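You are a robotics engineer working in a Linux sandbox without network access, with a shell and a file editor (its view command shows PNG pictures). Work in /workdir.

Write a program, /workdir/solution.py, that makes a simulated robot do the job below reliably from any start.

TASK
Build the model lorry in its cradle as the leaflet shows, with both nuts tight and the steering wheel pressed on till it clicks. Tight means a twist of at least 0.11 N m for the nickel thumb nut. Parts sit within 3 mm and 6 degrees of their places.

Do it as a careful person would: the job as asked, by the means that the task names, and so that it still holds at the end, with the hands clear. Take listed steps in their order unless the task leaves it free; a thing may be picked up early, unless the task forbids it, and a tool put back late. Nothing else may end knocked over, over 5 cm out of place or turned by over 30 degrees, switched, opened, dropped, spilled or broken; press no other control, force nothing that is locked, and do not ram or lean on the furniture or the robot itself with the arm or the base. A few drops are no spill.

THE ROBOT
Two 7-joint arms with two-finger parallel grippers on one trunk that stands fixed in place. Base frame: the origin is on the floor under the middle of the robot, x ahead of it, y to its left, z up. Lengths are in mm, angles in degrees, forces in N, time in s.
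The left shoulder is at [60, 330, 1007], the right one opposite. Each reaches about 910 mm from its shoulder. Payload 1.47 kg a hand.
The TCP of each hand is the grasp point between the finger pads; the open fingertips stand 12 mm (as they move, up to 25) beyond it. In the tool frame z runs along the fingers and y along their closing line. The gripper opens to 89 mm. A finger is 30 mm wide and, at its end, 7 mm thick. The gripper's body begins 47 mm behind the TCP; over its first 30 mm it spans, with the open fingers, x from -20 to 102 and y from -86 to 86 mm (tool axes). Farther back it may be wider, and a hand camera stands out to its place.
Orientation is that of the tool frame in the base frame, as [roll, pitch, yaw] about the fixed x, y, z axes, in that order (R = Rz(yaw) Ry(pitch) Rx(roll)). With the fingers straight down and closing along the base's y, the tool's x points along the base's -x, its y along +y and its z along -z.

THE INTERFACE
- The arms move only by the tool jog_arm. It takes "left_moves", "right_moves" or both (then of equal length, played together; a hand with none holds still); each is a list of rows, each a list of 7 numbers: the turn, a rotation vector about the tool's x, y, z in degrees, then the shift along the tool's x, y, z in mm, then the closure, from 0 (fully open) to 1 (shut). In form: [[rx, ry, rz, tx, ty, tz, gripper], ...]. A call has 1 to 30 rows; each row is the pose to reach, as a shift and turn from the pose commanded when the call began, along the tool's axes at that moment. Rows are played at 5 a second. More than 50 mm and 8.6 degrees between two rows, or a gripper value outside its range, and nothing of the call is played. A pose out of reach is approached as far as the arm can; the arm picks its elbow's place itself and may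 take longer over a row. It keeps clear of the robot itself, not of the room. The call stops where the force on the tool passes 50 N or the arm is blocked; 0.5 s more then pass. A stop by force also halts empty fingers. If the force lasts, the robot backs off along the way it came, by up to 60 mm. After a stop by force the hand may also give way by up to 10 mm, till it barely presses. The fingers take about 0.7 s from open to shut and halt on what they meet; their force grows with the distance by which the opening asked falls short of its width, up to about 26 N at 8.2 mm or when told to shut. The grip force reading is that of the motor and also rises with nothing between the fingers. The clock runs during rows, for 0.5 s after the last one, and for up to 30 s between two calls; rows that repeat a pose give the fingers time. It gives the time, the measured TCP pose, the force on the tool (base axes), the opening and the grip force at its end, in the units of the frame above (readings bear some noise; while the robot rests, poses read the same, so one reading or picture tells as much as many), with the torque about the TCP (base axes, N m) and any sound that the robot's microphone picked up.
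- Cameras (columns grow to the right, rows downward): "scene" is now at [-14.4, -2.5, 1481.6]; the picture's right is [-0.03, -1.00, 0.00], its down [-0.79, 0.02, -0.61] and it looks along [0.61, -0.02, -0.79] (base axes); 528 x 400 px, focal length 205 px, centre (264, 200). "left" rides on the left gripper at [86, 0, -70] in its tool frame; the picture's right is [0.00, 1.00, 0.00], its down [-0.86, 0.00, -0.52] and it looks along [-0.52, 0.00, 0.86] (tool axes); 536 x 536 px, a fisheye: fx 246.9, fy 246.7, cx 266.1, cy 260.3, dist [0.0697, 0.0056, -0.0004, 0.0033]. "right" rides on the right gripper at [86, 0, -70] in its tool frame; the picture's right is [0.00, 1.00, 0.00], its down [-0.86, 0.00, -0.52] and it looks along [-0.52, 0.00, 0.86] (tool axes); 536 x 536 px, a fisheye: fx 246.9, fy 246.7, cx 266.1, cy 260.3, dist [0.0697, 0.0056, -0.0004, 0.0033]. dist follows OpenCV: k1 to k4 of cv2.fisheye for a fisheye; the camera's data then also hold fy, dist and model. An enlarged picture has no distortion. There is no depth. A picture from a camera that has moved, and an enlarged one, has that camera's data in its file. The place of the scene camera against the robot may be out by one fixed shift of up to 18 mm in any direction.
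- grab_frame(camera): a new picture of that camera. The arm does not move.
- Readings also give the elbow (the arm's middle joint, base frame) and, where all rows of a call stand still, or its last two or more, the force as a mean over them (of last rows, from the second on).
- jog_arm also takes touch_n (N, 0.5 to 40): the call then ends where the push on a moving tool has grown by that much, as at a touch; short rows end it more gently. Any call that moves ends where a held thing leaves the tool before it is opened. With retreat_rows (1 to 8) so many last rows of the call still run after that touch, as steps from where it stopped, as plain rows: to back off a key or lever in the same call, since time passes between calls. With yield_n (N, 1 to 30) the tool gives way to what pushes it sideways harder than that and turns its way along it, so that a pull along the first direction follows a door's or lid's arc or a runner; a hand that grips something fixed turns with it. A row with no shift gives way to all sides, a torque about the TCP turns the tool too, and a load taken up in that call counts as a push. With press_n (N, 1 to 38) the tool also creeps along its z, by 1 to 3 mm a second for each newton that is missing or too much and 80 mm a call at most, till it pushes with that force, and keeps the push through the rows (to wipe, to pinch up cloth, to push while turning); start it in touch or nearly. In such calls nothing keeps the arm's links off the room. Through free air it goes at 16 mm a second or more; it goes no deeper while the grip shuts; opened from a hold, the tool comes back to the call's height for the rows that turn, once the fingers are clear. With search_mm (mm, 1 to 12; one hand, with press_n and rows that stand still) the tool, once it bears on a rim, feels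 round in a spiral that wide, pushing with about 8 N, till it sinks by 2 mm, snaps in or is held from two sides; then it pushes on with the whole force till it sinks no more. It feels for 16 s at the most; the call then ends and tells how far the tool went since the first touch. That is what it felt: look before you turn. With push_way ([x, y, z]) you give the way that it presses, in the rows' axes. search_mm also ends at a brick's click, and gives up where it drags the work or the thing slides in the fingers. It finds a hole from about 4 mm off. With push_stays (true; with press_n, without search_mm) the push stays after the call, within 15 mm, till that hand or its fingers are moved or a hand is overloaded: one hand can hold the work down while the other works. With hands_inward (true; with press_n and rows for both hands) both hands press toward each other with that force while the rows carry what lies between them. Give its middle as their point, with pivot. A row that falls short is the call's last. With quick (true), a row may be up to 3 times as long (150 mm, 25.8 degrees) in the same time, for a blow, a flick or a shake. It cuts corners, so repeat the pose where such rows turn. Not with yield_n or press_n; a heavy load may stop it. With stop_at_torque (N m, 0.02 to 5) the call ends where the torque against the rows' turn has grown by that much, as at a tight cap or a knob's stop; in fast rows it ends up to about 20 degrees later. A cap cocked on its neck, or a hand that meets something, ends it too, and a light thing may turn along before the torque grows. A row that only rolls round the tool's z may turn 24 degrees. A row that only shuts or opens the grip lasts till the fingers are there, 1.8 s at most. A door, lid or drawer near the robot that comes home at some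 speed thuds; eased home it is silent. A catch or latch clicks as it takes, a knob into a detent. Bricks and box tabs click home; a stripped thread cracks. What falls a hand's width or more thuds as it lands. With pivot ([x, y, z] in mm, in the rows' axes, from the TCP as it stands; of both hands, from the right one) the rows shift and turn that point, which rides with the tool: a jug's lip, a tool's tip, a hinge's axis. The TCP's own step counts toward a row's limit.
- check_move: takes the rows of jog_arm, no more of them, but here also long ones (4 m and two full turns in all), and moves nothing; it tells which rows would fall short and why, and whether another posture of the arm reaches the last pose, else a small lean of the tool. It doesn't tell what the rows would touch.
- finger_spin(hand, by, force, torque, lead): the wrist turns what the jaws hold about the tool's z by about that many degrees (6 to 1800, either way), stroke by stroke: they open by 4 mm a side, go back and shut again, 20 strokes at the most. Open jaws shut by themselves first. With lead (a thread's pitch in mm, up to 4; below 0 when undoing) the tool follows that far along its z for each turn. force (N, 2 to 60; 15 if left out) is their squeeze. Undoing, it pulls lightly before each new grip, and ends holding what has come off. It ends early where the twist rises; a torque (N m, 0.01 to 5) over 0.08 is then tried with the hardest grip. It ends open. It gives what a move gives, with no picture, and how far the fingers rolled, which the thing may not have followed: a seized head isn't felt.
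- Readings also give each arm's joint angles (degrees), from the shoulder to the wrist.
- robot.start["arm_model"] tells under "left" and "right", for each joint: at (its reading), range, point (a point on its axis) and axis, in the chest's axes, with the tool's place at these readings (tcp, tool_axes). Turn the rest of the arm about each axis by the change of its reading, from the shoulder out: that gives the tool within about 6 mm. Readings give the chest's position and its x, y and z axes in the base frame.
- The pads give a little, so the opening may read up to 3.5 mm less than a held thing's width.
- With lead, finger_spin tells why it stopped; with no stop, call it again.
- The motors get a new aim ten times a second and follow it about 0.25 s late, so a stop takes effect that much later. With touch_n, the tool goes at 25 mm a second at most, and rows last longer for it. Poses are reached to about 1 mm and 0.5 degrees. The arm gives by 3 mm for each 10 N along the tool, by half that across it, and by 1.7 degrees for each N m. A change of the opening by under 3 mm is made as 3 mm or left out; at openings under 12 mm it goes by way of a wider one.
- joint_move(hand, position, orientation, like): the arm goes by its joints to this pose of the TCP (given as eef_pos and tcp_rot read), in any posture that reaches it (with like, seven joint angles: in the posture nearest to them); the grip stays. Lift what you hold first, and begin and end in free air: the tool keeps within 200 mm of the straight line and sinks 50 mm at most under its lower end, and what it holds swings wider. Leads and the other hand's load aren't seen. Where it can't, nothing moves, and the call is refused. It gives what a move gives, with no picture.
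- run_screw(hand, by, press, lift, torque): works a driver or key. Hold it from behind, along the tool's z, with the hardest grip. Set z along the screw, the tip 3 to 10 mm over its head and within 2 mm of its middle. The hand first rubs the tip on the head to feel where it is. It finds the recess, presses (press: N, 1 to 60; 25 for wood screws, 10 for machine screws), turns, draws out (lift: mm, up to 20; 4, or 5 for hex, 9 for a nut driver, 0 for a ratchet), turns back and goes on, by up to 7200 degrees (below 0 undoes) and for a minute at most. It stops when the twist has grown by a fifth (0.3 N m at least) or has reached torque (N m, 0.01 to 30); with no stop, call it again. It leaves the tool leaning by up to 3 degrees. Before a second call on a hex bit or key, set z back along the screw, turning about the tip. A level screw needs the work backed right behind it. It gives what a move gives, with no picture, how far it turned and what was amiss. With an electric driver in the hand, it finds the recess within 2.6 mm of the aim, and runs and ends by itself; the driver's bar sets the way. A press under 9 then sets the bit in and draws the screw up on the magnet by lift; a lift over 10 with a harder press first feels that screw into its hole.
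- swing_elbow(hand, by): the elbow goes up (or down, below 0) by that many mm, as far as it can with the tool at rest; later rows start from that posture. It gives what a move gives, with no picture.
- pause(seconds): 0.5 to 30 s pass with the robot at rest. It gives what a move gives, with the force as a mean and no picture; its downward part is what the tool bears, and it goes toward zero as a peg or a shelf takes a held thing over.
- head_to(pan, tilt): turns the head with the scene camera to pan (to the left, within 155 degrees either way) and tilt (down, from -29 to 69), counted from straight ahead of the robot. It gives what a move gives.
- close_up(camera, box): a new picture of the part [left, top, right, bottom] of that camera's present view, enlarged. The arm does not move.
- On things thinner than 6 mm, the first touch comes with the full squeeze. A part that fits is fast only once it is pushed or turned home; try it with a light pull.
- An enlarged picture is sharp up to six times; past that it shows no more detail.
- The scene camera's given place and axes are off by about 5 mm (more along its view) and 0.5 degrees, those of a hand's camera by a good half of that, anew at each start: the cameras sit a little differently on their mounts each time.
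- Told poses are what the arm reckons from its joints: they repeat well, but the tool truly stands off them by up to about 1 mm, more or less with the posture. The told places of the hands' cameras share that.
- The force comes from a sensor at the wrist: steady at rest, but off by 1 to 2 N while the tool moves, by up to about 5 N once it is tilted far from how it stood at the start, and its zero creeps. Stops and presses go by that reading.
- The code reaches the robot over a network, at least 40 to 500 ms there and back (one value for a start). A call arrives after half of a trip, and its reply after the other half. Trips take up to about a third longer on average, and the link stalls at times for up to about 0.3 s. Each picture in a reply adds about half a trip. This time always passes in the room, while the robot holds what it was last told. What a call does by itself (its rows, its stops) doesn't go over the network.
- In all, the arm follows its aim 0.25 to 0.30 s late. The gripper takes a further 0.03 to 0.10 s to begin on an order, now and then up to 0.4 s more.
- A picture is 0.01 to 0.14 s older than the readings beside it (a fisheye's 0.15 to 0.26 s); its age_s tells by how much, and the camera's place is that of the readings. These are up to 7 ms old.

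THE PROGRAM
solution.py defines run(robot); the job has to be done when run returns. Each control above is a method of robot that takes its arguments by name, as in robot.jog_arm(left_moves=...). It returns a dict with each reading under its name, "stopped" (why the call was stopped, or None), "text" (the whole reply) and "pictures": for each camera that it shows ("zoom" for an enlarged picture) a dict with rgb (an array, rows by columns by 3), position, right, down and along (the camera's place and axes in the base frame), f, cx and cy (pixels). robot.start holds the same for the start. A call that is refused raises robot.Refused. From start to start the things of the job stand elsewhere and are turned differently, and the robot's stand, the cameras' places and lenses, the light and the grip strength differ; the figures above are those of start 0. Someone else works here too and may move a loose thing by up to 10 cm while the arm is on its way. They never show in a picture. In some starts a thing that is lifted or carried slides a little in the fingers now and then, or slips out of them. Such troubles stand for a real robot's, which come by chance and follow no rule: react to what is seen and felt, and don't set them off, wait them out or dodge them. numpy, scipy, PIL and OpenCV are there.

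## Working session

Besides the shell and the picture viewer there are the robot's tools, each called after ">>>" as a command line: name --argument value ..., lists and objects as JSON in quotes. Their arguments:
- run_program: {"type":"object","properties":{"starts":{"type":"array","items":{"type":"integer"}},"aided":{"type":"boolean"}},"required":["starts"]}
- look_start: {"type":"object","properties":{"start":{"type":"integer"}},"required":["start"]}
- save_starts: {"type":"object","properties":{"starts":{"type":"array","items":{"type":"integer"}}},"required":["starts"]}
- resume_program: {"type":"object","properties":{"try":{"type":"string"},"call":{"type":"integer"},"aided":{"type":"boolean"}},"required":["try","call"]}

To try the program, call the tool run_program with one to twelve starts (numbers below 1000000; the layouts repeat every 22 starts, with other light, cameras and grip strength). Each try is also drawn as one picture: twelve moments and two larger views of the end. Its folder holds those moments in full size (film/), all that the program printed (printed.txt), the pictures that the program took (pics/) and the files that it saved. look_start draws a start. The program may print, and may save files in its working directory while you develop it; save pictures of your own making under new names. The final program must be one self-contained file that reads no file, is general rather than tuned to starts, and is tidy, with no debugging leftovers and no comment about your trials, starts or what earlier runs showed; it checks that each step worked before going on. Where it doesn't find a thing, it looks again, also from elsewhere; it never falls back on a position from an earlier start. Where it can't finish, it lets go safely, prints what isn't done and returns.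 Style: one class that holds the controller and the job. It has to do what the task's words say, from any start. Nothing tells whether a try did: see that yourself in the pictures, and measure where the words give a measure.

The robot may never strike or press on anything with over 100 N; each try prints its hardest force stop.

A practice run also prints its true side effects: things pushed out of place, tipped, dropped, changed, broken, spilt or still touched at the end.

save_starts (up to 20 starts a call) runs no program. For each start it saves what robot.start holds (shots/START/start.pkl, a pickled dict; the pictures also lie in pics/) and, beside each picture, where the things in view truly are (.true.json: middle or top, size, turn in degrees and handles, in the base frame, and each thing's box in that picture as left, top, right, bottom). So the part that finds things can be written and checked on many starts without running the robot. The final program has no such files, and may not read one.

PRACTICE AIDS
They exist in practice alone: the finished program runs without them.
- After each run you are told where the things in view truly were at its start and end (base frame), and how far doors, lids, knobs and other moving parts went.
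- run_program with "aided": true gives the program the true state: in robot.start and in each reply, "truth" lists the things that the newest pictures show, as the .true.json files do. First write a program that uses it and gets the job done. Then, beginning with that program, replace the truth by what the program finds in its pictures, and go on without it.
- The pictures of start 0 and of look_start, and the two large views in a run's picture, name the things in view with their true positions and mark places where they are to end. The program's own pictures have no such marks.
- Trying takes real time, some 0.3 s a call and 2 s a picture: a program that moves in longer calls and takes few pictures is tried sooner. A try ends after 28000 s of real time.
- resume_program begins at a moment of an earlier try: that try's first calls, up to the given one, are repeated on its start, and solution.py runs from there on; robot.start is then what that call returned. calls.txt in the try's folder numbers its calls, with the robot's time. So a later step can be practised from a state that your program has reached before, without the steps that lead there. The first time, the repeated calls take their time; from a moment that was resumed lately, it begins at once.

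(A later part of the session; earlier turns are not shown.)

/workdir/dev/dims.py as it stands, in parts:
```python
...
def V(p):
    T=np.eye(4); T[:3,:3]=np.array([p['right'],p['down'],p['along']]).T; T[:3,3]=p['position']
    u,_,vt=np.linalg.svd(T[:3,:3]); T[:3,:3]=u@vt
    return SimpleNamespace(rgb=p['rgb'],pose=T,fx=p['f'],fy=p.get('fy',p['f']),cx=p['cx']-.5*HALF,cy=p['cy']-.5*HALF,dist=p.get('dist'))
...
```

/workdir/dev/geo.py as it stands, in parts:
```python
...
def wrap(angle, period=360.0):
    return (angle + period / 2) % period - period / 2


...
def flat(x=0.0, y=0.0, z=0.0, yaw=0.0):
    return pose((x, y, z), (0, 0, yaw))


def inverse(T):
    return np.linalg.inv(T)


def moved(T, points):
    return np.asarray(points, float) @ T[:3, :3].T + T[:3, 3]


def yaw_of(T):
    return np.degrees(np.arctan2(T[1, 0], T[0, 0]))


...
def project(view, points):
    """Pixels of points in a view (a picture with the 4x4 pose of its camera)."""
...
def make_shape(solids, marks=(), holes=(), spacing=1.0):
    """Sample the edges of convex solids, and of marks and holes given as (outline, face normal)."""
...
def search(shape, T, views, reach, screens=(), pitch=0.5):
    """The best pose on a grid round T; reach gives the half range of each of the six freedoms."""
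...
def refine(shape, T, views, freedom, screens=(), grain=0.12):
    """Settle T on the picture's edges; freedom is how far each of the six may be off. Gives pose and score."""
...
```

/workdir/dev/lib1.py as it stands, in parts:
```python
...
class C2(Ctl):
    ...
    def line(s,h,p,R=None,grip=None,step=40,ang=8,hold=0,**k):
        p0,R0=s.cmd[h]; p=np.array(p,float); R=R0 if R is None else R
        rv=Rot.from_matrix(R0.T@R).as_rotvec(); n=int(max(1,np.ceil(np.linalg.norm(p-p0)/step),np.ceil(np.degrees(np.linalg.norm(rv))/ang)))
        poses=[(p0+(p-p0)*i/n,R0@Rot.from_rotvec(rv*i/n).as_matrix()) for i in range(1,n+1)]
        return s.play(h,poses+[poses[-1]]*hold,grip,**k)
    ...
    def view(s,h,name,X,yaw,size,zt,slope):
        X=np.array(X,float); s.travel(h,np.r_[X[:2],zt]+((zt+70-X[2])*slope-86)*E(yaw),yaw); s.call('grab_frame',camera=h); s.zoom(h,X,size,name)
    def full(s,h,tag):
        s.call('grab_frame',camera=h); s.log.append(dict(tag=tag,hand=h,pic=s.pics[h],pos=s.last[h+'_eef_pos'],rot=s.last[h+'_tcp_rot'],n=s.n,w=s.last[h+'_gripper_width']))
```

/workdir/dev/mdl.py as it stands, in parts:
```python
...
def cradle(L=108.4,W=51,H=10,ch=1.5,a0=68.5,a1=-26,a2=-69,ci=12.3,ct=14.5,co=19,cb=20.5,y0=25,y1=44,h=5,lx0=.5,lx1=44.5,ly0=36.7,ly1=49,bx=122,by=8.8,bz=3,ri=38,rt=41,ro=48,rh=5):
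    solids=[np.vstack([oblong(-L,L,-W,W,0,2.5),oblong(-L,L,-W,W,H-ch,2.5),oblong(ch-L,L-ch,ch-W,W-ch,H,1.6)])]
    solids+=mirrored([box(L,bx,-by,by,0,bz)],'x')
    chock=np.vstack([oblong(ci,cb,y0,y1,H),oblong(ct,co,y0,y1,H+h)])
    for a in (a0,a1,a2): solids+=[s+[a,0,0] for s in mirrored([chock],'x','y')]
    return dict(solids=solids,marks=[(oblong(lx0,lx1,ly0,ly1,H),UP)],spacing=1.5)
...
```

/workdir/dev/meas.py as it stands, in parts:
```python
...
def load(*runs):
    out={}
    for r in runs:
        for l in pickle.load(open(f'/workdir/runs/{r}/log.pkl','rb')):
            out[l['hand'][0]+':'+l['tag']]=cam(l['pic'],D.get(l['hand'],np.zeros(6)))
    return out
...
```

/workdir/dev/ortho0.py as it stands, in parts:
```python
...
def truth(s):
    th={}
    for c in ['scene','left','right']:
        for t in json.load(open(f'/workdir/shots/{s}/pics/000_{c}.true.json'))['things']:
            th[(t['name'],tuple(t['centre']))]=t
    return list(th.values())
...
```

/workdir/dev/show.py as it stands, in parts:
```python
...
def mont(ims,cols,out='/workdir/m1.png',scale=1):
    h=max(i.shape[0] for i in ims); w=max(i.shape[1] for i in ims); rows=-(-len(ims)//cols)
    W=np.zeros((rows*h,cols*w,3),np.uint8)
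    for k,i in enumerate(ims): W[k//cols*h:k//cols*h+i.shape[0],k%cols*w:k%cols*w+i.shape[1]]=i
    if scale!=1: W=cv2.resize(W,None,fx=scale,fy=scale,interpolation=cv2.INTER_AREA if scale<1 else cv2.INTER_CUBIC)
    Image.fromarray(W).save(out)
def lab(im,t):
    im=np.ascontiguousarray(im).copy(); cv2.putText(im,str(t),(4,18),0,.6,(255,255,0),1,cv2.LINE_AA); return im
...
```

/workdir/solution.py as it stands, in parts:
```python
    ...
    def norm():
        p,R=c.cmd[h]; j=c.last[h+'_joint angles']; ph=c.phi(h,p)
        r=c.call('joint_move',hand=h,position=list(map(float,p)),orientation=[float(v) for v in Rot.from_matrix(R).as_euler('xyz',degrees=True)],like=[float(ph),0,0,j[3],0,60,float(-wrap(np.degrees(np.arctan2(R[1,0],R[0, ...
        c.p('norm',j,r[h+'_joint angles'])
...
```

```bash
cd /workdir; cat dev/mdl.py; cat dev/lib0.py; cat dev/lib1.py; cat solution.py; cat dev/show.py; cat dev/dims.py; cat dev/ortho0.py
```

```text
from geo import *
X_, Y_ = np.array([1.0,0,0]), np.array([0,1.0,0])
def cradle(L=108.4,W=51,H=10,ch=1.5,a0=68.5,a1=-26,a2=-69,ci=12.3,ct=14.5,co=19,cb=20.5,y0=25,y1=44,h=5,lx0=.5,lx1=44.5,ly0=36.7,ly1=49,bx=122,by=8.8,bz=3,ri=38,rt=41,ro=48,rh=5):
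    solids=[np.vstack([oblong(-L,L,-W,W,0,2.5),oblong(-L,L,-W,W,H-ch,2.5),oblong(ch-L,L-ch,ch-W,W-ch,H,1.6)])]
    solids+=mirrored([box(L,bx,-by,by,0,bz)],'x')
    chock=np.vstack([oblong(ci,cb,y0,y1,H),oblong(ct,co,y0,y1,H+h)])
    for a in (a0,a1,a2): solids+=[s+[a,0,0] for s in mirrored([chock],'x','y')]
    return dict(solids=solids,marks=[(oblong(lx0,lx1,ly0,ly1,H),UP)],spacing=1.5)
def wheel(R=18.8,yi=27.3,yo=36.7,rs=16,ts=2,hub=23.2,hr=4,ar=2,rr=12.3):
    parts=[turned(0,0,(yi,rs),(yi+ts,R),(yo-ts,R),(yo,rs)),turned(0,0,(hub,hr),(yi,hr))]
    solids=mirrored([axes(p,'xzy') for p in parts],'y')+[axes(turned(0,0,(-hub,ar),(hub,ar)),'xzy')]
    return dict(solids=[s+[0,0,19] for s in solids])
def pin(x,y,z,h,r=1.9,tip=1.0,c=2.5): return turned(x,y,(z,r),(z+h-c,r),(z+h,tip))
def chassis(L=101,W=22,H=22.6,fl=9,s0=-21.3,s1=-73.7,sh=19.5,cx=38,chh=22,px=19,py=9,b0=60,b1=80,rx=95,ry=10,ph=9.3,hr=2.05,x0=0,cr=3.5,pr=1.9,sr=2.5,top=31.4,fz=15.5):
    solids=[box(-L,L,-W,W,fl,H),turned(cx,0,(H,cr),(H+chh,cr)),pin(cx,0,H+chh,top-chh,2)]
    solids+=[pin(x,0,H,sh,sr,1.5,1.5) for x in(s0,s1)]+[pin(x,0,H,ph,pr) for x in(b0,b1)]+mirrored([pin(px,py,H,ph,pr),pin(rx,ry,H,ph,pr)],'y')
    holes=[(circle(x0+12.7*i,12.7*j,H,hr,12),UP) for i in range(-7,8) for j in(-1,0,1) if j or i not in(-6,-2,3,5,6)]
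    holes+=[(axes(circle(x0+12.7*i,fz,W*j,hr,12),'xzy'),Y_*j) for i in range(-7,8) for j in(-1,1)]
    return dict(solids=solids,holes=holes)
def bed(L=55,W=28.6,z0=8.5,H=10,T=26,pw=7,gl=4.4,gt=.6,gw=5.8,sx=26.2,sr=2.9,hr=2.05,e=.2):
    Lp,Wp=L+e,W+e
    post=[box(Lp-pw,Lp,Wp-pw,Wp,H,T)]
    for o in (0,gw-gt):
        post+=[box(Lp-pw-gl,Lp-pw,Wp-o-gt,Wp-o,H,T),box(Lp-o-gt,Lp-o,Wp-pw-gl,Wp-pw,H,T)]
    holes=[(circle(12.7*i,12.7*j,H,hr,12),UP) for i in range(-3,4) for j in(-1,1)]+[(circle(x,0,H,sr,12),UP) for x in(-sx,sx)]
    return dict(solids=[box(-L,L,-W,W,z0,H)]+mirrored(post,'x','y'),holes=holes)
def nut(R=9.8,H=10,hr=2.6): return dict(solids=[turned(0,0,(0,R),(H,R))],holes=[(circle(0,0,H,hr,16),UP)],spacing=.5)
def board(L,n,t=.9,H=28,hr=2.05,z0=7.65,z1=20.35):
    holes=[(axes(circle(12.7*i,z,t*j,hr,12),'xzy'),Y_*j) for i in range(-n,n+1) for z in(z0,z1) for j in(-1,1)]
    return dict(solids=[axes(np.vstack([oblong(-L,L,0,H,y,1) for y in(-t,t)]),'xzy')],holes=holes,spacing=.7)
def rack(L=52,W=70,H=4,t=.9,T=32,sl=47,el=21,bl=16,bo=5,bh=12,y0=0,sp=36):
    solids=[box(-L,L,-W,W,0,H)]
    for k,l in enumerate((sl,sl,el,el)):
        y=y0+(k-1.5)*sp; solids+=[box(-l,l,y-t,y+t,H,T),box(-bl,bl,y-bo,y+bo,H,bh)]
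    return dict(solids=solids)
def seat(D=6,W=16,h=12.5,c=2,bi=-2.2,H=27,e=1,hy=9,hx=0,hr=2.2):
    return dict(solids=[np.vstack([oblong(-D,D,-W,W,z,c) for z in(0,h)]),np.vstack([oblong(-D,bi,-W,W,h,e),oblong(-D,bi,-W,W,H-e,e),oblong(e-D,bi-e,e-W,W-e,H)])],holes=[(circle(hx,y,h,hr,16),UP) for y in(-hy,hy)],spacing=.6)
def gabled(L,W,h,w,H,c): return [np.vstack([oblong(-L,L,-W,W,z,c) for z in(0,h)]),np.vstack([oblong(-L,L,-W,W,h),oblong(-L,L,-w,w,H)])]
def bonnet(L=19,W=16,h=24,w=8,H=31,c=.8,z0=8,z1=20,sw=.65):
    return dict(solids=gabled(L,W,h,w,H,c),marks=[(axes(oblong(4*i-sw,4*i+sw,z0,z1,W*j),'xzy'),Y_*j) for i in range(-3,4) for j in(-1,1)],spacing=.8)
def radiator(L=5,W=18,h=28,w=9,H=35,c=1.2,z0=3.5,z1=25.5,sw=.9,cr=2.6,ct=39,p=3):
    return dict(solids=gabled(L,W,h,w,H,c)+[turned(0,0,(H,cr),(ct,cr))],marks=[(axes(oblong(p*(i-4.5)-sw,p*(i-4.5)+sw,z0,z1,L*j),'yzx'),X_*j) for i in range(10) for j in(-1,1)],spacing=.8)
def steer(R=9.5,z0=6,z1=8,H=9,rt=8.7,ri=7,hr=2.1,hub=4.3):
    return dict(solids=[turned(0,0,(z0,R),(z1,R),(H,rt)),turned(0,0,(0,hub),(z0,hub))],holes=[(circle(0,0,H,ri),UP),(circle(0,0,H,hr,16),UP)],spacing=.5)
def cab(L=20,W=24,H=58,t=1.2,f=6,sw=15,s0=33,s1=53,ew=18,e0=39,e1=53,hz=16,hr=2.05):
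    side=[box(-L,L,W-t,W,0,s0),box(-L,L,W-t,W,s1,H)]+mirrored([box(sw,L,W-t,W,s0,s1)],'x')
    end=[box(L-t,L,t-W,W-t,f,e0),box(L-t,L,t-W,W-t,e1,H)]+mirrored([box(L-t,L,ew,W-t,e0,e1)],'y')
    return dict(solids=mirrored(side,'y')+mirrored(end,'x'),holes=[(axes(circle(12.7*i,hz,W*j,hr,12),'xzy'),Y_*j) for i in(-1,0,1) for j in(-1,1)])
def roof(L=21.7,W=25.7,z0=7,z1=12,H=14,c=1.8,e=1.7,l=18.3,w=22.3):
    return dict(solids=[np.vstack([oblong(-L,L,-W,W,z0,c),oblong(-L,L,-W,W,z1,c),oblong(e-L,L-e,e-W,W-e,H,.8)]),box(-l,l,-w,w,2,z0)],spacing=.8)
import numpy as np, time, pickle
from scipy.spatial.transform import Rotation as Rot
def rpy(a): return Rot.from_euler('xyz',a,degrees=True).as_matrix()
def down(yaw, tilt=0, side=0):
    """tool z down, tool x (camera side) pointing to yaw; tilt about tool y"""
    c,s=np.cos(np.radians(yaw)),np.sin(np.radians(yaw))
    R=np.array([[c,s,0],[s,-c,0],[0,0,-1.]])
    return R@Rot.from_euler('yx',[tilt,side],degrees=True).as_matrix()
def project(p,X):
    X=np.atleast_2d(np.asarray(X,float))-p['position']
    x,y,z=X@p['right'],X@p['down'],X@p['along']
    if p.get('model')=='fisheye':
        r=np.hypot(x,y)+1e-9; th=np.arctan2(r,z); k=p['dist']
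        d=th*(1+k[0]*th**2+k[1]*th**4+k[2]*th**6+k[3]*th**8)
        return np.c_[p['cx']+p['f']*d*x/r,p['cy']+p['fy']*d*y/r]
    return np.c_[p['cx']+p['f']*x/z,p['cy']+p.get('fy',p['f'])*y/z]
class Ctl:
    def __init__(s,robot):
        s.r=robot; s.last=robot.start; s.grip={h:1-robot.start[h+'_gripper_width']/89 for h in('left','right')}
        for h in s.grip: s.grip[h]=float(np.clip(s.grip[h],0,1))
        s.pics=dict(robot.start.get('pictures',{})); s.n=0; s.log=[]
    def pose(s,h): return np.array(s.last[h+'_eef_pos']),rpy(s.last[h+'_tcp_rot'])
    def call(s,name,**k):
        t=time.time(); r=getattr(s.r,name)(**k); s.n+=1
        if 'left_eef_pos' in r or 'right_eef_pos' in r: s.last={**s.last,**r}
        s.pics.update(r.get('pictures') or {})
        s.dt=time.time()-t
        return r
    def rows(s,h,p,R,grip=None,step=40,ang=8):
        p0,R0=s.pose(h); d=R0.T@(np.array(p,float)-p0); rv=Rot.from_matrix(R0.T@R).as_rotvec(degrees=True)
        n=int(max(1,np.ceil(np.linalg.norm(d)/step),np.ceil(np.linalg.norm(rv)/ang)))
        if grip is not None: s.grip[h]=grip
        return [[*map(float,rv*i/n),*map(float,d*i/n),s.grip[h]] for i in range(1,n+1)]
    def go(s,h,p,R=None,grip=None,step=40,ang=8,hold=0,**k):
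        if R is None: R=s.pose(h)[1]
        while True:
            rows=s.rows(h,p,R,grip,step,ang); rows+= [rows[-1]]*hold
            r=s.call('jog_arm',**{h+'_moves':rows[:30]},**k)
            if len(rows)<=30 or r['stopped']: break
        q,Q=s.pose(h)
        print(s.n,'go',h,np.round(p,1),'err',np.round(q-p,1),np.round(Rot.from_matrix(Q@R.T).as_rotvec(degrees=True),1),'w',r.get(h+'_gripper_width'),'F',r.get(h+'_force'),r['stopped'],list(r.get('pictures') or {}),'%.1fs'%s.dt,r.get(h+'_joint angles'))
        return r
    def zoom(s,h,X,size,tag=None):
        p=s.pics[h]; c=project(p,X)[0]; half=size/2*p['f']/np.linalg.norm(np.array(X)-p['position'])
        r=s.call('close_up',camera=h,box=[int(round(v)) for v in (c[0]-half,c[1]-half,c[0]+half,c[1]+half)])
        z=r['pictures']['zoom']; s.log.append(dict(tag=tag,hand=h,pic=z,pos=s.last[h+'_eef_pos'],rot=s.last[h+'_tcp_rot'],n=s.n))
        return z
    def save(s): pickle.dump(s.log,open('log.pkl','wb'))
from lib0 import *
import sys
SH={'left':np.array([60,330.]),'right':np.array([60,-330.])}
def wrap(a): return (a+180)%360-180
def E(yaw): return np.array([np.cos(np.radians(yaw)),np.sin(np.radians(yaw)),0])
class C2(Ctl):
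    """tracks the commanded pose"""
    def __init__(s,robot):
        super().__init__(robot); s.cmd={h:s.pose(h) for h in SH}; s.out=open('log.txt','w',buffering=1)
    def p(s,*a): print(*a,file=s.out)
    def phi(s,h,p): d=np.array(p[:2])-SH[h]; return np.degrees(np.arctan2(d[1],d[0]))
    def play(s,h,poses,grip=None,**k):
        if grip is not None: s.grip[h]=grip
        for i in range(0,len(poses),30):
            p0,R0=s.cmd[h]
            rows=[[*map(float,Rot.from_matrix(R0.T@R).as_rotvec(degrees=True)),*map(float,R0.T@(p-p0)),s.grip[h]] for p,R in poses[i:i+30]]
            r=s.call('jog_arm',**{h+'_moves':rows},**k)
            s.cmd[h]=poses[i:i+30][-1]
            if r['stopped']: s.cmd[h]=s.pose(h); break
        p,R=poses[-1]; q,Q=s.pose(h)
        s.p(s.n,h,np.round(q,1),'err',np.round(q-p,1),np.round(Rot.from_matrix(Q@R.T).as_rotvec(degrees=True),1),'w',r.get(h+'_gripper_width'),'F',r.get(h+'_force'),r['stopped'],r.get(h+'_joint angles'),r.get('sound',''))
        if np.linalg.norm(q-p)>4 or Rot.from_matrix(Q@R.T).magnitude()>.05: s.p('SHORT',r['text'].split('\n')[-3:],list(r.keys())[-6:])
        return r
    def line(s,h,p,R=None,grip=None,step=40,ang=8,hold=0,**k):
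        p0,R0=s.cmd[h]; p=np.array(p,float); R=R0 if R is None else R
        rv=Rot.from_matrix(R0.T@R).as_rotvec(); n=int(max(1,np.ceil(np.linalg.norm(p-p0)/step),np.ceil(np.degrees(np.linalg.norm(rv))/ang)))
        poses=[(p0+(p-p0)*i/n,R0@Rot.from_rotvec(rv*i/n).as_matrix()) for i in range(1,n+1)]
        return s.play(h,poses+[poses[-1]]*hold,grip,**k)
    def travel(s,h,p,yaw,z=890,grip=None,tilt=0):
        p0,R0=s.cmd[h]; p=np.array(p,float)
        if p0[2]<z-1: s.line(h,[*p0[:2],z]); p0=s.cmd[h][0]
        y0=np.degrees(np.arctan2(R0[0,1],-R0[1,1])); j7=s.last[h+'_joint angles'][6]*(1 if h=='left' else -1)
        y0=s.phi(h,p0)+j7+wrap(y0-s.phi(h,p0)-j7); y1=s.phi(h,p)+wrap(yaw-s.phi(h,p))
        if abs(R0[2,2]+1)>1e-3: s.line(h,p0,down(y0))
        q=np.array([*p[:2],max(z,p[2])]); n=int(max(1,np.ceil(abs(y1-y0)/8),np.ceil(np.linalg.norm(q-p0)/40)))
        poses=[(p0+(q-p0)*i/n,down(y0+(y1-y0)*i/n)) for i in range(1,n+1)]
        for i in range(0,n,20): s.play(h,poses[i:i+20],grip)
        return s.line(h,p,down(yaw,tilt),hold=1)
    def view(s,h,name,X,yaw,size,zt,slope):
        X=np.array(X,float); s.travel(h,np.r_[X[:2],zt]+((zt+70-X[2])*slope-86)*E(yaw),yaw); s.call('grab_frame',camera=h); s.zoom(h,X,size,name)
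    def full(s,h,tag):
        s.call('grab_frame',camera=h); s.log.append(dict(tag=tag,hand=h,pic=s.pics[h],pos=s.last[h+'_eef_pos'],rot=s.last[h+'_tcp_rot'],n=s.n,w=s.last[h+'_gripper_width']))
import sys,os; sys.path.insert(0,'/workdir/dev')
from lib1 import *
def run(robot):
    c=C2(robot)
    c.travel('left',[350,400,1080],-100)
    h='right'
    c.travel(h,[450,-150,1000],-110)
    def norm():
        p,R=c.cmd[h]; j=c.last[h+'_joint angles']; ph=c.phi(h,p)
        r=c.call('joint_move',hand=h,position=list(map(float,p)),orientation=[float(v) for v in Rot.from_matrix(R).as_euler('xyz',degrees=True)],like=[float(ph),0,0,j[3],0,60,float(-wrap(np.degrees(np.arctan2(R[1,0],R[0,0]))-ph))])
        c.p('norm',j,r[h+'_joint angles'])
    norm()
    for yaw in (-91,-1,44,89,134):
        for sl,zt in((0.6,850),(0.2,900)):
            c.view(h,f'cal{yaw}_{sl}',[478,45,748],yaw,200,zt,sl)
    B=np.array([354,-246,753.])
    for yaw in (-74,16,106,61): c.view(h,f'bed{yaw}',B,yaw,125,800,1.7)
    for d in (-1,1):
        P=B+50*d*E(16)+24*E(106)+[0,0,8]
        c.view(h,f'posttop{d}',P,16,30,810,0); c.view(h,f'postobl{d}',P,-74,35,810,.8); c.view(h,f'postobl2{d}',P,-29 if d>0 else -119,35,810,.8)
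    c.view(h,'bedtop',B,106,125,860,0)
    for yaw in (-91,-1,89,44): c.view(h,f'rack{yaw}',[520,-188,755],yaw,150,825,1.0)
    c.view(h,f'racktop',[520,-188,755],-91,150,880,0)
    c.view(h,f'nutside',[482,-95,745],-120,35,800,1.5)
    c.save()
    # the hand, seen by itself and from the head
    c.travel(h,[400,-380,860],-100)
    for g in (0,.3,.6,.8,1):
        c.line(h,[400,-380,860],grip=g,hold=5); c.call('grab_frame',camera=h)
        r=c.call('close_up',camera=h,box=[116,200,416,500]); c.log.append(dict(tag=f'own{g}',hand=h,pic=r['pictures']['zoom'],pos=c.last[h+'_eef_pos'],rot=c.last[h+'_tcp_rot'],w=c.last[h+'_gripper_width']))
    c.travel(h,[450,-50,1150],0)
    for nm,R in (('front',down(0,35)),('side',down(90,0,-35))):
      for g in ((0,.5,1) if nm=='front' else (0.5,)):
        c.line(h,[450,-50,1100],R,grip=g,hold=5); c.call('grab_frame',camera='scene')
        p,Q=c.pose(h); cc=project(c.pics['scene'],p-Q[:,2]*75)[0]
        r=c.call('close_up',camera='scene',box=[int(cc[0]-66),int(cc[1]-50),int(cc[0]+66),int(cc[1]+50)]); c.log.append(dict(tag=f'{nm}{g}',hand='scene',pic=r['pictures']['zoom'],pos=c.last[h+'_eef_pos'],rot=c.last[h+'_tcp_rot'],w=c.last[h+'_gripper_width']))
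    c.travel(h,[400,-400,1080],-90); c.save()
    h='left'
    for n,X,yaws,size in (('roof',[479,290,747],(-108,-18),70),('steer',[312,177,744],(-100,),30),('wheel',[326,271,759],(-119,-29),90),('rad',[373,144,757],(4,-86),50),('bon',[469,209,755],(16,-74),55),('seat',[602,109,753],(-87,-177),45),('cab',[620,-10,769],(-109,-199),80)):
        for yaw in yaws: c.view(h,f'{n}side{yaw}',X,yaw,size,825 if n in('cab','seat') else 803,1.9)
    c.save()
import sys,pickle,numpy as np,cv2,re
from PIL import Image
def mont(ims,cols,out='/workdir/m1.png',scale=1):
    h=max(i.shape[0] for i in ims); w=max(i.shape[1] for i in ims); rows=-(-len(ims)//cols)
    W=np.zeros((rows*h,cols*w,3),np.uint8)
    for k,i in enumerate(ims): W[k//cols*h:k//cols*h+i.shape[0],k%cols*w:k%cols*w+i.shape[1]]=i
    if scale!=1: W=cv2.resize(W,None,fx=scale,fy=scale,interpolation=cv2.INTER_AREA if scale<1 else cv2.INTER_CUBIC)
    Image.fromarray(W).save(out)
def lab(im,t):
    im=np.ascontiguousarray(im).copy(); cv2.putText(im,str(t),(4,18),0,.6,(255,255,0),1,cv2.LINE_AA); return im
if __name__=='__main__':
    L=pickle.load(open(sys.argv[1]+'/log.pkl','rb'))
    ims=[lab(l['pic']['rgb'],l['tag']) for l in L if re.search(sys.argv[2],l['tag'])]
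    mont(ims,int(sys.argv[3]) if len(sys.argv)>3 else 3,sys.argv[5] if len(sys.argv)>5 else '/workdir/m1.png',float(sys.argv[4]) if len(sys.argv)>4 else 1)
import sys,re,inspect,time; sys.path.insert(0,'/workdir/dev')
import meas
from show import mont,lab
from geo import *
import mdl
def V(p):
    T=np.eye(4); T[:3,:3]=np.array([p['right'],p['down'],p['along']]).T; T[:3,3]=p['position']
    u,_,vt=np.linalg.svd(T[:3,:3]); T[:3,:3]=u@vt
    return SimpleNamespace(rgb=p['rgb'],pose=T,fx=p['f'],fy=p.get('fy',p['f']),cx=p['cx']-.5*HALF,cy=p['cy']-.5*HALF,dist=p.get('dist'))
HALF=0
def draw(sh,T,v,screens=(),col=(255,0,255),im=None,k=1):
    im=cv2.resize(v.rgb,None,fx=k,fy=k,interpolation=cv2.INTER_CUBIC) if im is None else im
    for u in visible_edges(sh,T,v,screens,3000).pixels: cv2.circle(im,tuple(np.round(((u+.5)*k-.5)*8).astype(int)),5,col,-1,cv2.LINE_AA,3)
    return im
def corners(d): return np.vstack([*d['solids'],*(o for o,_ in [*d.get('marks',[]),*d.get('holes',[])])])
def fitdims(fn,T,views,free=None,fixed=(),tab=.01,**kw):
    P={k:p.default for k,p in inspect.signature(fn).parameters.items() if p.default is not inspect._empty}; P.update(kw); P0=dict(P)
    names=[k for k in P if k not in fixed and k not in kw] if free is None else free
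    sh=make_shape(**fn(**P)); T,s=search(sh,T,views,(2,2,0,0,0,2),pitch=.4); n=len(views); off=np.zeros((n,3)); 
    for it,g in enumerate((.2,.15,.12,.1,.1)):
        d=fn(**P); sh=make_shape(**d); C,i,j,t=sh.DEV; dP=[]
        for k in names:
            dc=(corners(fn(**{**P,k:P[k]+.01}))-C)/.01; dP.append((dc[i]*(1-t)+dc[j]*t)@T[:3,:3].T)
        offs=np.arange(-16,17)*g; vs=[SimpleNamespace(**{**vars(v),'pose':pose(-o)@v.pose}) for v,o in zip(views,off)]
        c,w,J,F=edge_rows(sh,T,vs,(),offs); pl,wo=peaks_of(c,offs)
        idx=np.concatenate([f.index for f in F]); vi=np.concatenate([np.full(len(f.index),k) for k,f in enumerate(F)])
        A=np.hstack([J,np.array([(x[idx]*J[:,:3]).sum(1) for x in dP]).reshape(-1,len(J)).T]+[J[:,:3]*(vi==k)[:,None] for k in range(n)])
        sig=np.r_[3,3,1,tab,tab,2,np.full(len(names),.7),np.full(3*n,.25)]; cur=np.r_[np.zeros(6),[P[k]-P0[k] for k in names],off.ravel()]; x=np.zeros(len(sig))
        for wd in (4,4,3,3,2.5,2.5,2,2):
            tg,m=nearest_peaks(pl,wo,A@x,wd*g); tr=w*m/.5**2; H=A.T*tr@A+np.diag(1/sig**2); x=np.linalg.solve(H,A.T@(tr*tg)-cur/sig**2)
        T=nudged(T,x[:6]); off+=x[6+len(names):].reshape(-1,3)
        for k,dx in zip(names,x[6:]): P[k]+=dx
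    print(fn.__name__,n,'score %.2f'%np.average(m,weights=w),T[:3,3].round(2),'yaw %.2f'%yaw_of(T),'offsd',off.std(0).round(2),' '.join('%s=%.2f'%(k,P[k]) for k in names))
    sh=make_shape(**fn(**P)); return [draw(sh,T,v) for v in vs]
if __name__=='__main__':
    L={}
    for r in('005_start8','006_start8','007_start8'):
        for k,p in meas.load(r).items():
            if k[0]=='r' and r!='007_start8': continue
            v=V(p); v.pose[2,3]+= .8 if k[0]=='l' else 3.6; L[r[2]+k]=v
    def G(pat): return [v for k,v in L.items() if re.search(pat,k)]
    out=[]
    for fn,T,pat,kw in [(mdl.cradle,flat(481.3,44.5,740,89.7),'l:cradle|6l:cal.*0.6',dict(fixed=['H','ri','rt','ro','rh'])),(mdl.wheel,flat(326,271,740,-119),'[57]l:wheel',dict(fixed=['rr'])),(mdl.chassis,flat(330.3,-20.5,740,78.1),'[56]l:chas',dict(fixed=['x0','top'])),
      (mdl.bed,flat(354,-246,740,16),'7r:(bed|post)',dict(fixed=['T'])),(mdl.nut,flat(482,-95,740,0),'7r:nut|5l:cradle-70',dict(fixed=['H'])),(mdl.rack,flat(536,-189,740,-91),'7r:rack',dict(fixed=['T','y0'])),(mdl.seat,flat(602,109,740,93),'6l:seat',dict(fixed=['H'])),
      (mdl.bonnet,flat(469,209,740,16),'5l:teal bon|7l:bon',dict(fixed=['H'])),(mdl.radiator,flat(373,144,740,4),'5l:brass|7l:rad',dict(fixed=['H'])),(mdl.steer,flat(312,177,740,0),'l:steer',dict(fixed=['H'])),(mdl.cab,flat(620,-10,740,71),'l:cab',dict(fixed=['H'])),(mdl.roof,flat(479,290,740,162),'roof',dict(fixed=['H']))]:
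        ims=fitdims(fn,T,G(pat),**kw); out.append(ims[min(1,len(ims)-1)])
    mont(out,4,scale=.8)
import sys; sys.path.insert(0,'/workdir/dev')
from lib0 import *
import json,cv2
from PIL import Image
def truth(s):
    th={}
    for c in ['scene','left','right']:
        for t in json.load(open(f'/workdir/shots/{s}/pics/000_{c}.true.json'))['things']:
            th[(t['name'],tuple(t['centre']))]=t
    return list(th.values())
if __name__=='__main__':
  tiles=[]
  for s in range(22):
    d=pickle.load(open(f'shots/{s}/start.pkl','rb')); T=truth(s)
    B=[t for t in T if 'side board' in t['name']]; o=np.array(B[0]['centre'],float); a=np.radians(B[0]['yaw'])
    ex=np.array([np.cos(a),np.sin(a),0]); ey=np.array([-np.sin(a),np.cos(a),0]); o[2]=740
    u,v=np.meshgrid(np.arange(-650,450,3.),np.arange(400,-320,-3.))
    X=o+u[...,None]*ex+v[...,None]*ey
    p=d['pictures']['scene']; uv=project(p,X.reshape(-1,3)).reshape(*u.shape,2).astype(np.float32)
    im=cv2.remap(p['rgb'],uv[...,0],uv[...,1],cv2.INTER_LINEAR); cv2.putText(im,str(s),(5,20),0,.7,(255,255,0),2); tiles.append(im)
    print(s,len(T),B[0]['yaw'],o[:2],'robot at',np.round([-o@ex,-o@ey]), 'nuts',sum('nut' in t['name'] for t in T))
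  tiles+= [tiles[0]*0]*2
  Image.fromarray(np.vstack([np.hstack(tiles[i*4:i*4+4]) for i in range(6)])).save('m1.png')
```

View /workdir/start0/pics/000_scene.png

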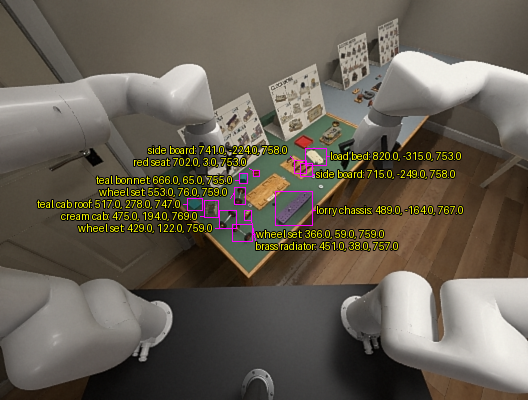

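```bash
cd /workdir; python3 -c "
import pickle,sys
sys.path.insert(0,'dev')
from show import *
ims=[]
for s in (8,2,0):
    d=pickle.load(open(f'shots/{s}/start.pkl','rb'))
    ims+=[lab(d['pictures'][c]['rgb'],f'{s}{c}') for c in ('left','scene','right')]
mont(ims,3)
print([k for k in d]); print(d['arm_model']['left']); print({k:v for k,v in d['pictures']['left'].items() if k!='rgb'})
"; cat shots/8/pics/000_scene.true.json | head -c 1500
```

```text
['stopped', 'text', 't', 'left_eef_pos', 'left_tcp_rot', 'left_force', 'left_ft_torque', 'left_gripper_width', 'left_gripper_force', 'left_joint angles', 'left_elbow', 'right_eef_pos', 'right_tcp_rot', 'right_force', 'right_ft_torque', 'right_gripper_width', 'right_gripper_force', 'right_joint angles', 'right_elbow', 'chest position', 'chest axes', 'head pan, tilt', 'pictures', 'arm_model']
{'at': [47.25, -9.74, -18.46, 115.53, -3.26, 73.68, -150.05], 'range': [[-175.0, 175.0], [-116.0, 118.0], [-175.0, 175.0], [-3.0, 181.0], [-175.0, 175.0], [-95.0, 178.0], [-175.0, 175.0]], 'point': [[60.0, 330.0, 0.0], [60.0, 330.0, 0.0], [26.3, 366.4, 288.8], [71.9, 341.7, 297.2], [377.7, 170.5, 275.6], [377.7, 170.5, 275.6], [443.7, 132.6, 178.7]], 'axis': [[0.0, 0.0, -1.0], [0.7344, 0.6788, 0.0], [0.1149, -0.1243, -0.9856], [0.4847, 0.873, -0.0536], [-0.8319, 0.4791, 0.28], [0.4993, 0.8664, 0.001], [-0.0014, -0.0004, 1.0]], 'slides': [False, False, False, False, False, False, False], 'tcp': [443.9, 132.7, 28.9], 'tool_axes': [[-1.0, 0.0, -0.0014], [0.0, 1.0, 0.0004], [0.0014, 0.0004, -1.0]]}
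{'position': array([ 356.3,  132.2, 1106.5]), 'right': array([-4.0e-04,  1.0e+00,  2.2e-03]), 'down': array([ 8.556e-01, -8.000e-04,  5.177e-01]), 'along': array([ 0.5177,  0.002 , -0.8556]), 'f': 246.9, 'cx': 266.1, 'cy': 260.3, 'fy': 246.7, 'dist': array([ 0.0697,  0.0056, -0.0004,  0.0033]), 'model': 'fisheye', 'age_s': 0.198}
{"time_s": 0.0, "things": [{"name": "wheel set", "centre": [326.0, 271.0, 759.0], "size": [38.0, 74.0, 38.0], "yaw": -119.0, "tilt": 0, "foot_top_z": [740.0, 778.0], "box": [161, 226, 186, 252]}, {"name": "wheel set", "centre": [771.0, 276.0, 759.0], "size": [38.0, 74.0, 38.0], "yaw": 124.0, "tilt": 0, "foot_top_z": [740.0, 778.0]}, {"name": "wheel set", "centre": [601.0, 199.0, 759.0], "size": [38.0, 74.0, 38.0], "yaw": 95.0, "tilt": 0, "foot_top_z": [740.0, 778.0], "box": [201, 159, 212, 180]}, {"name": "lorry chassis", "centre": [330.0, -21.0, 767.0], "size": [202.0, 44.0, 54.0], "yaw": -102.0, "tilt": 0, "foot_top_z": [740.0, 794.0], "box": [236, 223, 303, 248]}, {"name": "brass radiator", "centre": [373.0, 144.0, 757.0], "size": [10.0, 36.0, 35.0], "yaw": 4.0, "tilt": 0, "foot_top_z": [740.0, 775.0], "box": [211, 220, 224, 229]}, {"name": "teal bonnet", "centre": [469.0, 209.0, 755.0], "size": [38.0, 32.0, 31.0], "yaw": 16.0, "tilt": 0, "foot_top_z": [740.0, 771.0], "box": [194, 193, 206, 208]}, {"name": "red seat", "centre": [602.0, 109.0, 753.0], "size": [12.0, 32.0, 27.0], "yaw": -87.0, "tilt": 0, "foot_top_z": [740.0, 767.0], "box": [230, 164, 233, 175]}, {"name": "cream cab", "centre": [620.0, -10.0, 769.0], "size": [40.0, 48.0, 58.0], "yaw": 71.0, "tilt": 0, "foot_top_z": [740.0, 798.0], "box": [256, 151, 271, 173]}, {"name": "teal cab roof", "centre": [479.0, 290.0, 747.0], "size": [44.0, 52.0, 14.0], "yaw": 162.0, "tilt": 0, "foot_top_z":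 [740.0, 754.0], "box": [
```

View /workdir/m1.png

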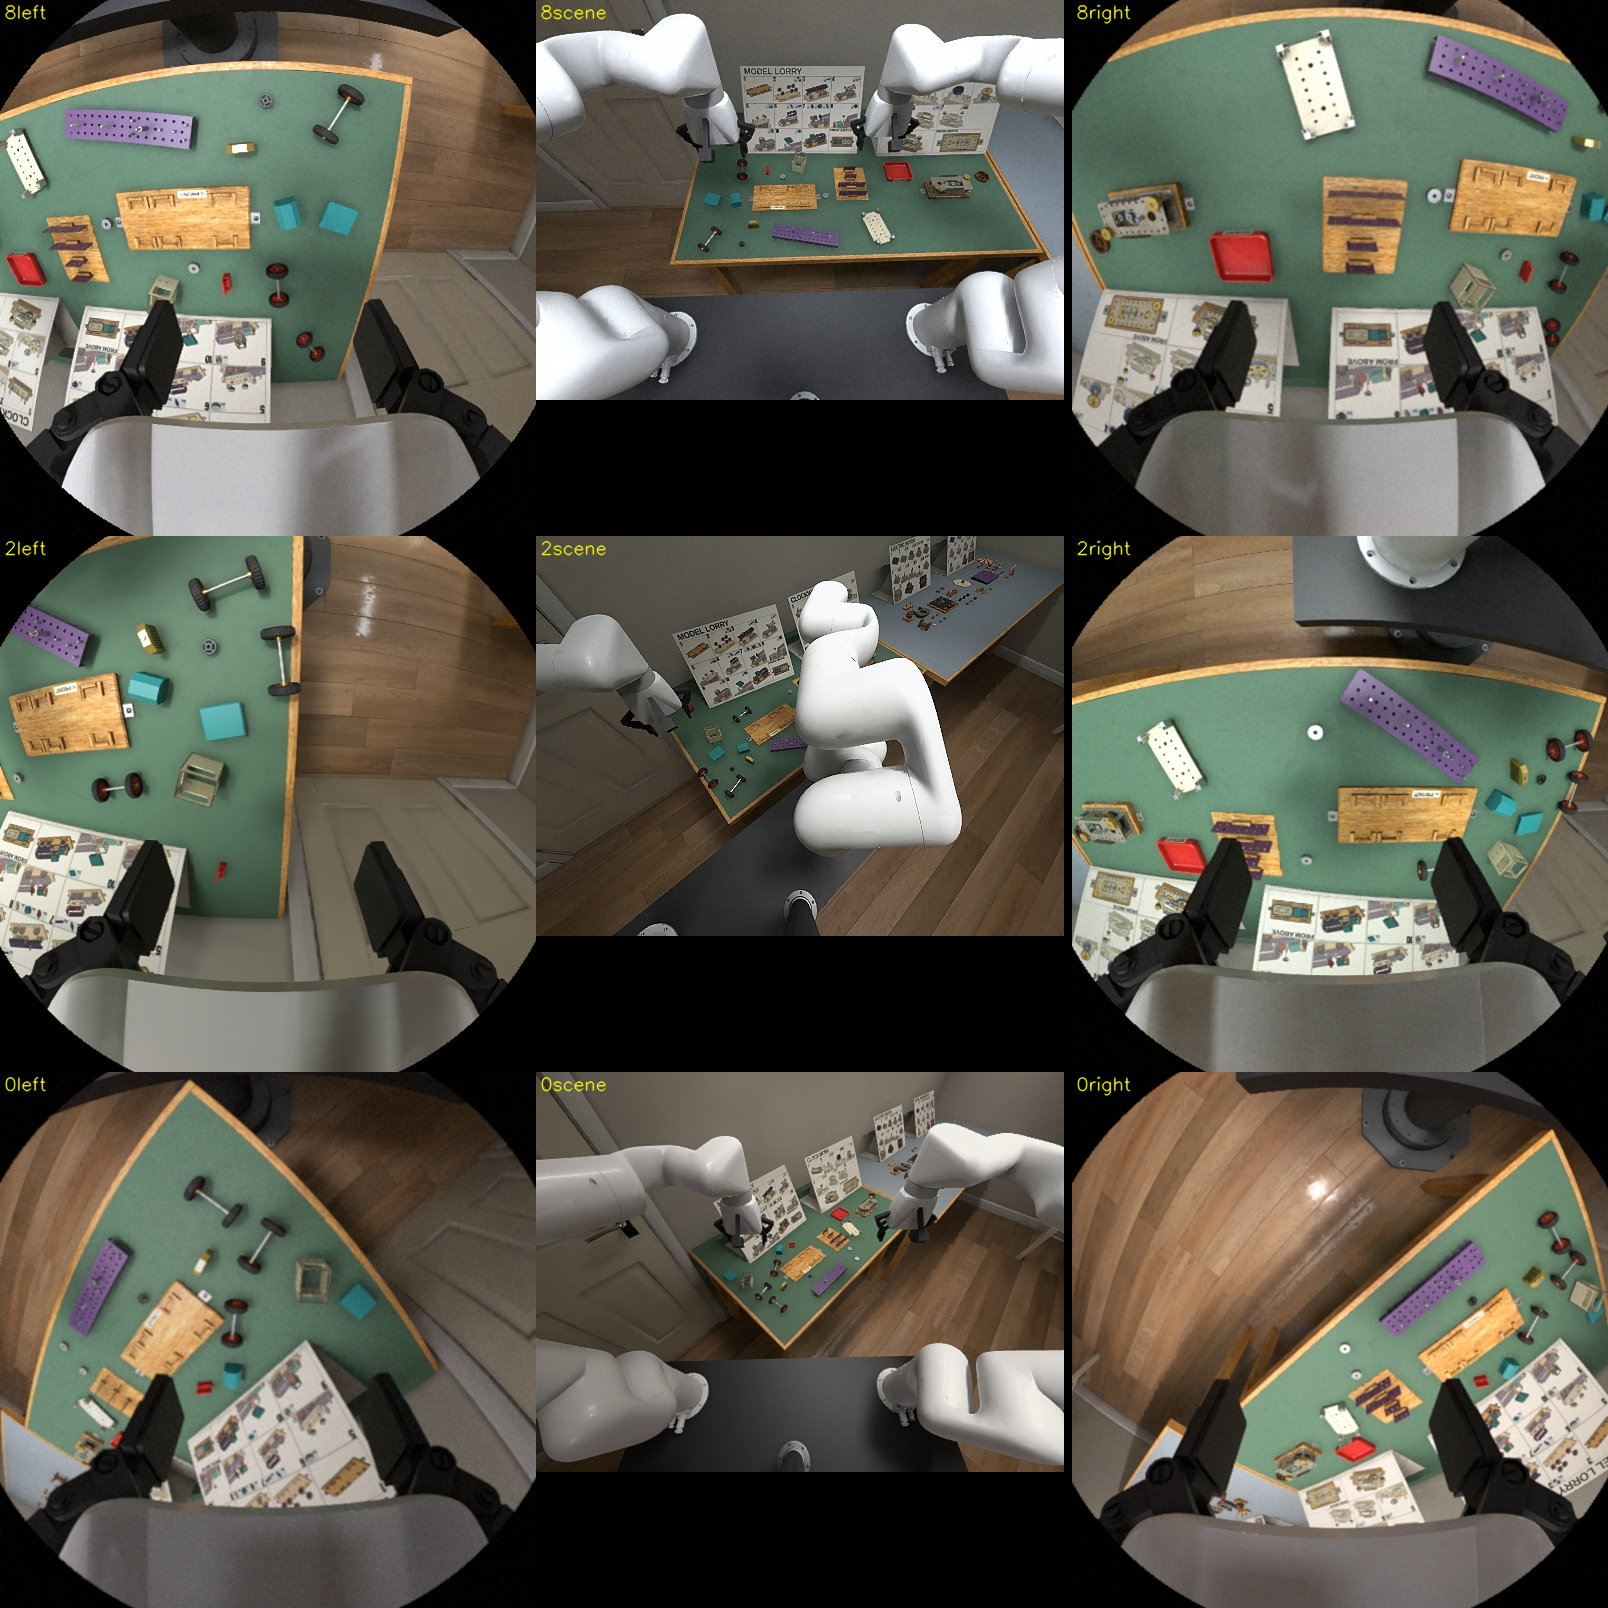

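```bash
cd /workdir; cat > dev/find0.py <<'EOF'
import sys,pickle,time,json; sys.path.insert(0,'/workdir/dev')
from geo import *
from dims import V,draw
from show import mont,lab
from ortho0 import truth
import mdl
def plan_view(view,frame,xs,ys,z):
    X=np.stack([*np.meshgrid(xs,ys),np.full((len(ys),len(xs)),z)],-1).reshape(-1,3)
    uv=project(view,moved(frame,X)).reshape(len(ys),len(xs),2).astype(np.float32)
    return cv2.remap(view.rgb,uv,None,cv2.INTER_LINEAR)
def oblong_mask(hx,hy,yaw,size):
    g=np.arange(-size,size+1); x,y=np.meshgrid(g,g); c,s=np.cos(np.radians(yaw)),np.sin(np.radians(yaw))
    return (np.clip(hx-np.abs(c*x+s*y)+.5,0,1)*np.clip(hy-np.abs(c*y-s*x)+.5,0,1)).astype(np.float32)
def find(views):
    xs,ys=np.arange(100,1000,5.),np.arange(-800,800,5.); best=(0,)
    for z in np.arange(660,860,15.):
        ev=0
        for v in views:
            h,s,val=cv2.split(cv2.cvtColor(plan_view(v,np.eye(4),xs,ys,z),cv2.COLOR_RGB2HSV))
            wood=(h>8)&(h<26)&(s>70)&(val>90); green=(h>45)&(h<90)&(s>35)&(val>40)
            ev=ev+wood.astype(np.float32)-green
        for yaw in np.arange(0,180,6.):
            a=oblong_mask(108/5,52/5,yaw,28); b=oblong_mask(120/5,64/5,yaw,28)-a
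            sc=np.minimum(cv2.filter2D(ev,-1,a/a.sum()),1e9)-cv2.filter2D(ev,-1,b/b.sum())
            j,i=np.unravel_index(sc.argmax(),sc.shape)
            if sc[j,i]>best[0]: best=(sc[j,i],xs[i],ys[j],z-10,yaw)
    return best
if __name__=='__main__':
    sh=make_shape(**mdl.cradle(L=108,W=52,ch=2.5,a0=68,ci=11.5,ct=15,co=20,cb=20,h=6,lx0=0,lx1=44,ly0=37,bx=123,by=9,bz=4))
    out={}; ims=[]
    for s in range(22):
        d=pickle.load(open(f'shots/{s}/start.pkl','rb')); vs=[V(d['pictures'][c]) for c in('left','right')]
        t=time.time(); b=find(vs); T=flat(*b[1:]); t1=time.time()-t
        T,_=search(sh,T,vs,(8,8,10,0,0,4),pitch=2); T,sc=refine(sh,T,vs,(5,5,5,0,0,3),grain=.6)
        out[s]=T; print(s,np.round(b,2),T[:3,3].round(1),round(yaw_of(T),1),round(sc,2),round(t1,1))
    pickle.dump(out,open('dev/cradles.pkl','wb'))
EOF
python3 dev/find0.py
```

```text
0 [  2.54 585.   -50.   740.   132.  ] [587.  -46.8 743.8] 135.1 0.4 2.5
1 [  3.03 585.    85.   755.   132.  ] [592.2  84.5 747.6] 134.9 0.39 2.5
2 [   3.04  430.   -305.    740.     90.  ] [ 427.7 -303.8  744.9] 89.8 0.56 2.7
3 [   3.08  520.   -340.    755.     90.  ] [ 525.4 -344.6  749.3] 90.6 0.34 2.8
4 [   3.2  430.  -360.   755.    90. ] [ 433.4 -356.6  743. ] 90.2 0.41 2.8
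5 [   3.09  430.   -355.    740.     90.  ] [ 431.2 -355.9  742.8] 90.3 0.49 2.9
6 [  2.61 615.   -10.   755.    90.  ] [624.8  -7.6 745.4] 89.8 0.35 2.7
7 [  1.91 620.   125.   740.   132.  ] [630.9 125.4 733.9] 135.0 0.35 2.8
8 [  3.35 480.    45.   740.    90.  ] [481.3  45.  740.7] 90.4 0.48 2.7
9 [   2.85  430.   -365.    740.     90.  ] [ 431.5 -361.4  736.6] 90.1 0.42 2.5
10 [   3.09  430.   -300.    740.     90.  ] [ 434.4 -302.2  737. ] 89.5 0.44 2.6
11 [   3.13  520.   -395.    755.     90.  ] [ 521.9 -391.4  758.7] 90.5 0.35 2.7
12 [  2.28 620.   -20.   740.   132.  ] [625.7 -20.9 737.9] 134.7 0.4 2.5
13 [   2.94  430.   -350.    740.     90.  ] [ 434.6 -350.9  737.8] 90.3 0.35 2.6
14 [   3.48  435.   -355.    740.     90.  ] [ 433.5 -353.2  742.4] 90.1 0.52 2.5
15 [  3.35 425.   -10.   755.    90.  ] [428.  -10.4 746.8] 89.9 0.6 2.5
16 [  2.22 585.    90.   740.   132.  ] [590.   90.6 738.4] 134.9 0.48 2.4
17 [  2.78 590.   -55.   740.   132.  ] [589.8 -51.7 738.6] 135.0 0.47 2.5
18 [   2.76  430.   -305.    755.     90.  ] [ 430.2 -307.2  745.1] 89.0 0.42 2.8
19 [  2.4 585.   90.  740.  132. ] [592.2  89.7 734.2] 134.9 0.42 2.7
20 [  3.28 525.    -5.   755.    90.  ] [529.4  -5.7 745.3] 89.6 0.47 2.9
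21 [  2.35 590.    90.   740.   138.  ] [592.4  91.8 737.6] 135.5 0.36 2.7
```

```bash
cd /workdir; cat > dev/stat0.py <<'EOF'
import sys,pickle; sys.path.insert(0,'/workdir/dev')
from geo import *
from ortho0 import truth
import collections
C=pickle.load(open('dev/cradles.pkl','rb')); R=collections.defaultdict(list)
SH={'L':np.array([60,330.]),'R':np.array([60,-330.])}
for s in range(22):
    T=C[s]; line=[]; rc={h:np.linalg.norm(T[:2,3]-SH[h]) for h in SH}
    ends={h:max(np.linalg.norm(moved(T,[x,0,0])[:2]-SH[h]) for x in(-100,100)) for h in SH}
    th=truth(s)
    for t in th:
        p=np.array(t['centre'],float); R[t['name']].append(moved(inverse(T),p)[:2]); r={h:np.linalg.norm(p[:2]-SH[h]) for h in SH}
        ok=[h for h in SH if r[h]<715 and rc[h]<715]
        if not ok or min(r.values())<260: 
            h=min(r,key=r.get); d=p[:2]-SH[h]
            line.append('%s L%d R%d rel%d'%(t['name'][-8:],r['L'],r['R'],wrap(t['yaw']-np.degrees(np.arctan2(d[1],d[0])),180)))
    print(s,len(th),'cr L%d(%d) R%d(%d)'%(rc['L'],ends['L'],rc['R'],ends['R']),line)
for k,v in R.items(): v=np.array(v); print(k,len(v),v.min(0).round(),v.max(0).round())
EOF
python3 dev/stat0.py
```

```text
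0 16 cr L647(746) R598(634) ['red seat L720 R723 rel35', 'load bed L996 R760 rel22', 'nd board L883 R718 rel-56', 'nd board L890 R749 rel-57']
1 16 cr L586(680) R674(694) ['de board L826 R715 rel-57', 'de board L831 R746 rel-58', 'nd board L838 R777 rel-60', 'nd board L847 R808 rel-61']
2 16 cr L732(820) R368(389) [' chassis L685 R232 rel53']
3 16 cr L819(904) R465(480) []
4 16 cr L781(870) R374(394) ['heel set L566 R243 rel63', ' chassis L714 R219 rel-66']
5 16 cr L779(869) R372(392) [' chassis L708 R238 rel-88', 'radiator L520 R246 rel-48', 'red seat L699 R171 rel-38']
6 16 cr L658(714) R650(705) ['cab roof L770 R968 rel-17', 'humb nut L848 R793 rel41']
7 16 cr L606(698) R730(748) ['cab roof L722 R878 rel-40', 'load bed L788 R667 rel-25', 'de board L800 R799 rel-68', 'de board L813 R833 rel-21', 'nd board L827 R867 rel-24', 'nd board L841 R900 rel-26']
8 16 cr L508(571) R564(634) []
9 16 cr L784(874) R372(394) ['heel set L557 R247 rel-30', ' chassis L781 R259 rel63', 'radiator L630 R258 rel78']
10 16 cr L734(821) R375(396) ['heel set L615 R259 rel68', ' chassis L746 R232 rel83']
11 16 cr L856(942) R465(490) []
12 16 cr L665(763) R644(679) ['l bonnet L720 R769 rel85', 'de board L866 R744 rel-61', 'de board L874 R775 rel-62', 'nd board L885 R808 rel-63', 'nd board L897 R840 rel-64']
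13 16 cr L777(866) R375(394) [' chassis L743 R232 rel79']
14 16 cr L778(867) R374(393) ['heel set L577 R242 rel66']
15 16 cr L501(573) R487(558) ['heel set L237 R645 rel-71']
16 16 cr L581(675) R676(694) ['de board L852 R769 rel-34', 'de board L844 R791 rel-36', 'nd board L839 R813 rel-38', 'nd board L835 R836 rel6']
17 16 cr L652(751) R598(635) ['cab roof L731 R735 rel20', 'de board L891 R725 rel-50', 'de board L893 R753 rel-51', 'nd board L897 R781 rel-53', 'nd board L903 R810 rel-55']
18 16 cr L736(824) R370(391) [' chassis L725 R248 rel-41']
19 16 cr L583(678) R677(696) ['de board L779 R719 rel-87', 'de board L801 R755 rel-87', 'nd board L823 R791 rel-87', 'nd board L846 R827 rel-87']
20 16 cr L577(639) R570(633) ['cab roof L787 R926 rel89']
21 16 cr L583(677) R679(698) ['de board L797 R743 rel-46', 'de board L795 R769 rel-47', 'nd board L794 R796 rel0', 'nd board L795 R824 rel-3']
wheel set 66 [ -92. -291.] [315. 202.]
lorry chassis 22 [-80. -78.] [ 96. 154.]
brass radiator 22 [ -12. -162.] [333. 193.]
teal bonnet 22 [-162. -204.] [287.  84.]
red seat 22 [-105. -291.] [290. 200.]
cream cab 22 [ -77. -215.] [288. 142.]
teal cab roof 22 [ -61. -302.] [293. 157.]
load bed 22 [-371.   25.] [-206.  154.]
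side board 44 [-301.  -68.] [-198.   53.]
end board 44 [-296. -140.] [-180.  -19.]
steering wheel 22 [-121. -149.] [323. 186.]
nickel thumb nut 22 [-361. -186.] [151. 202.]
```

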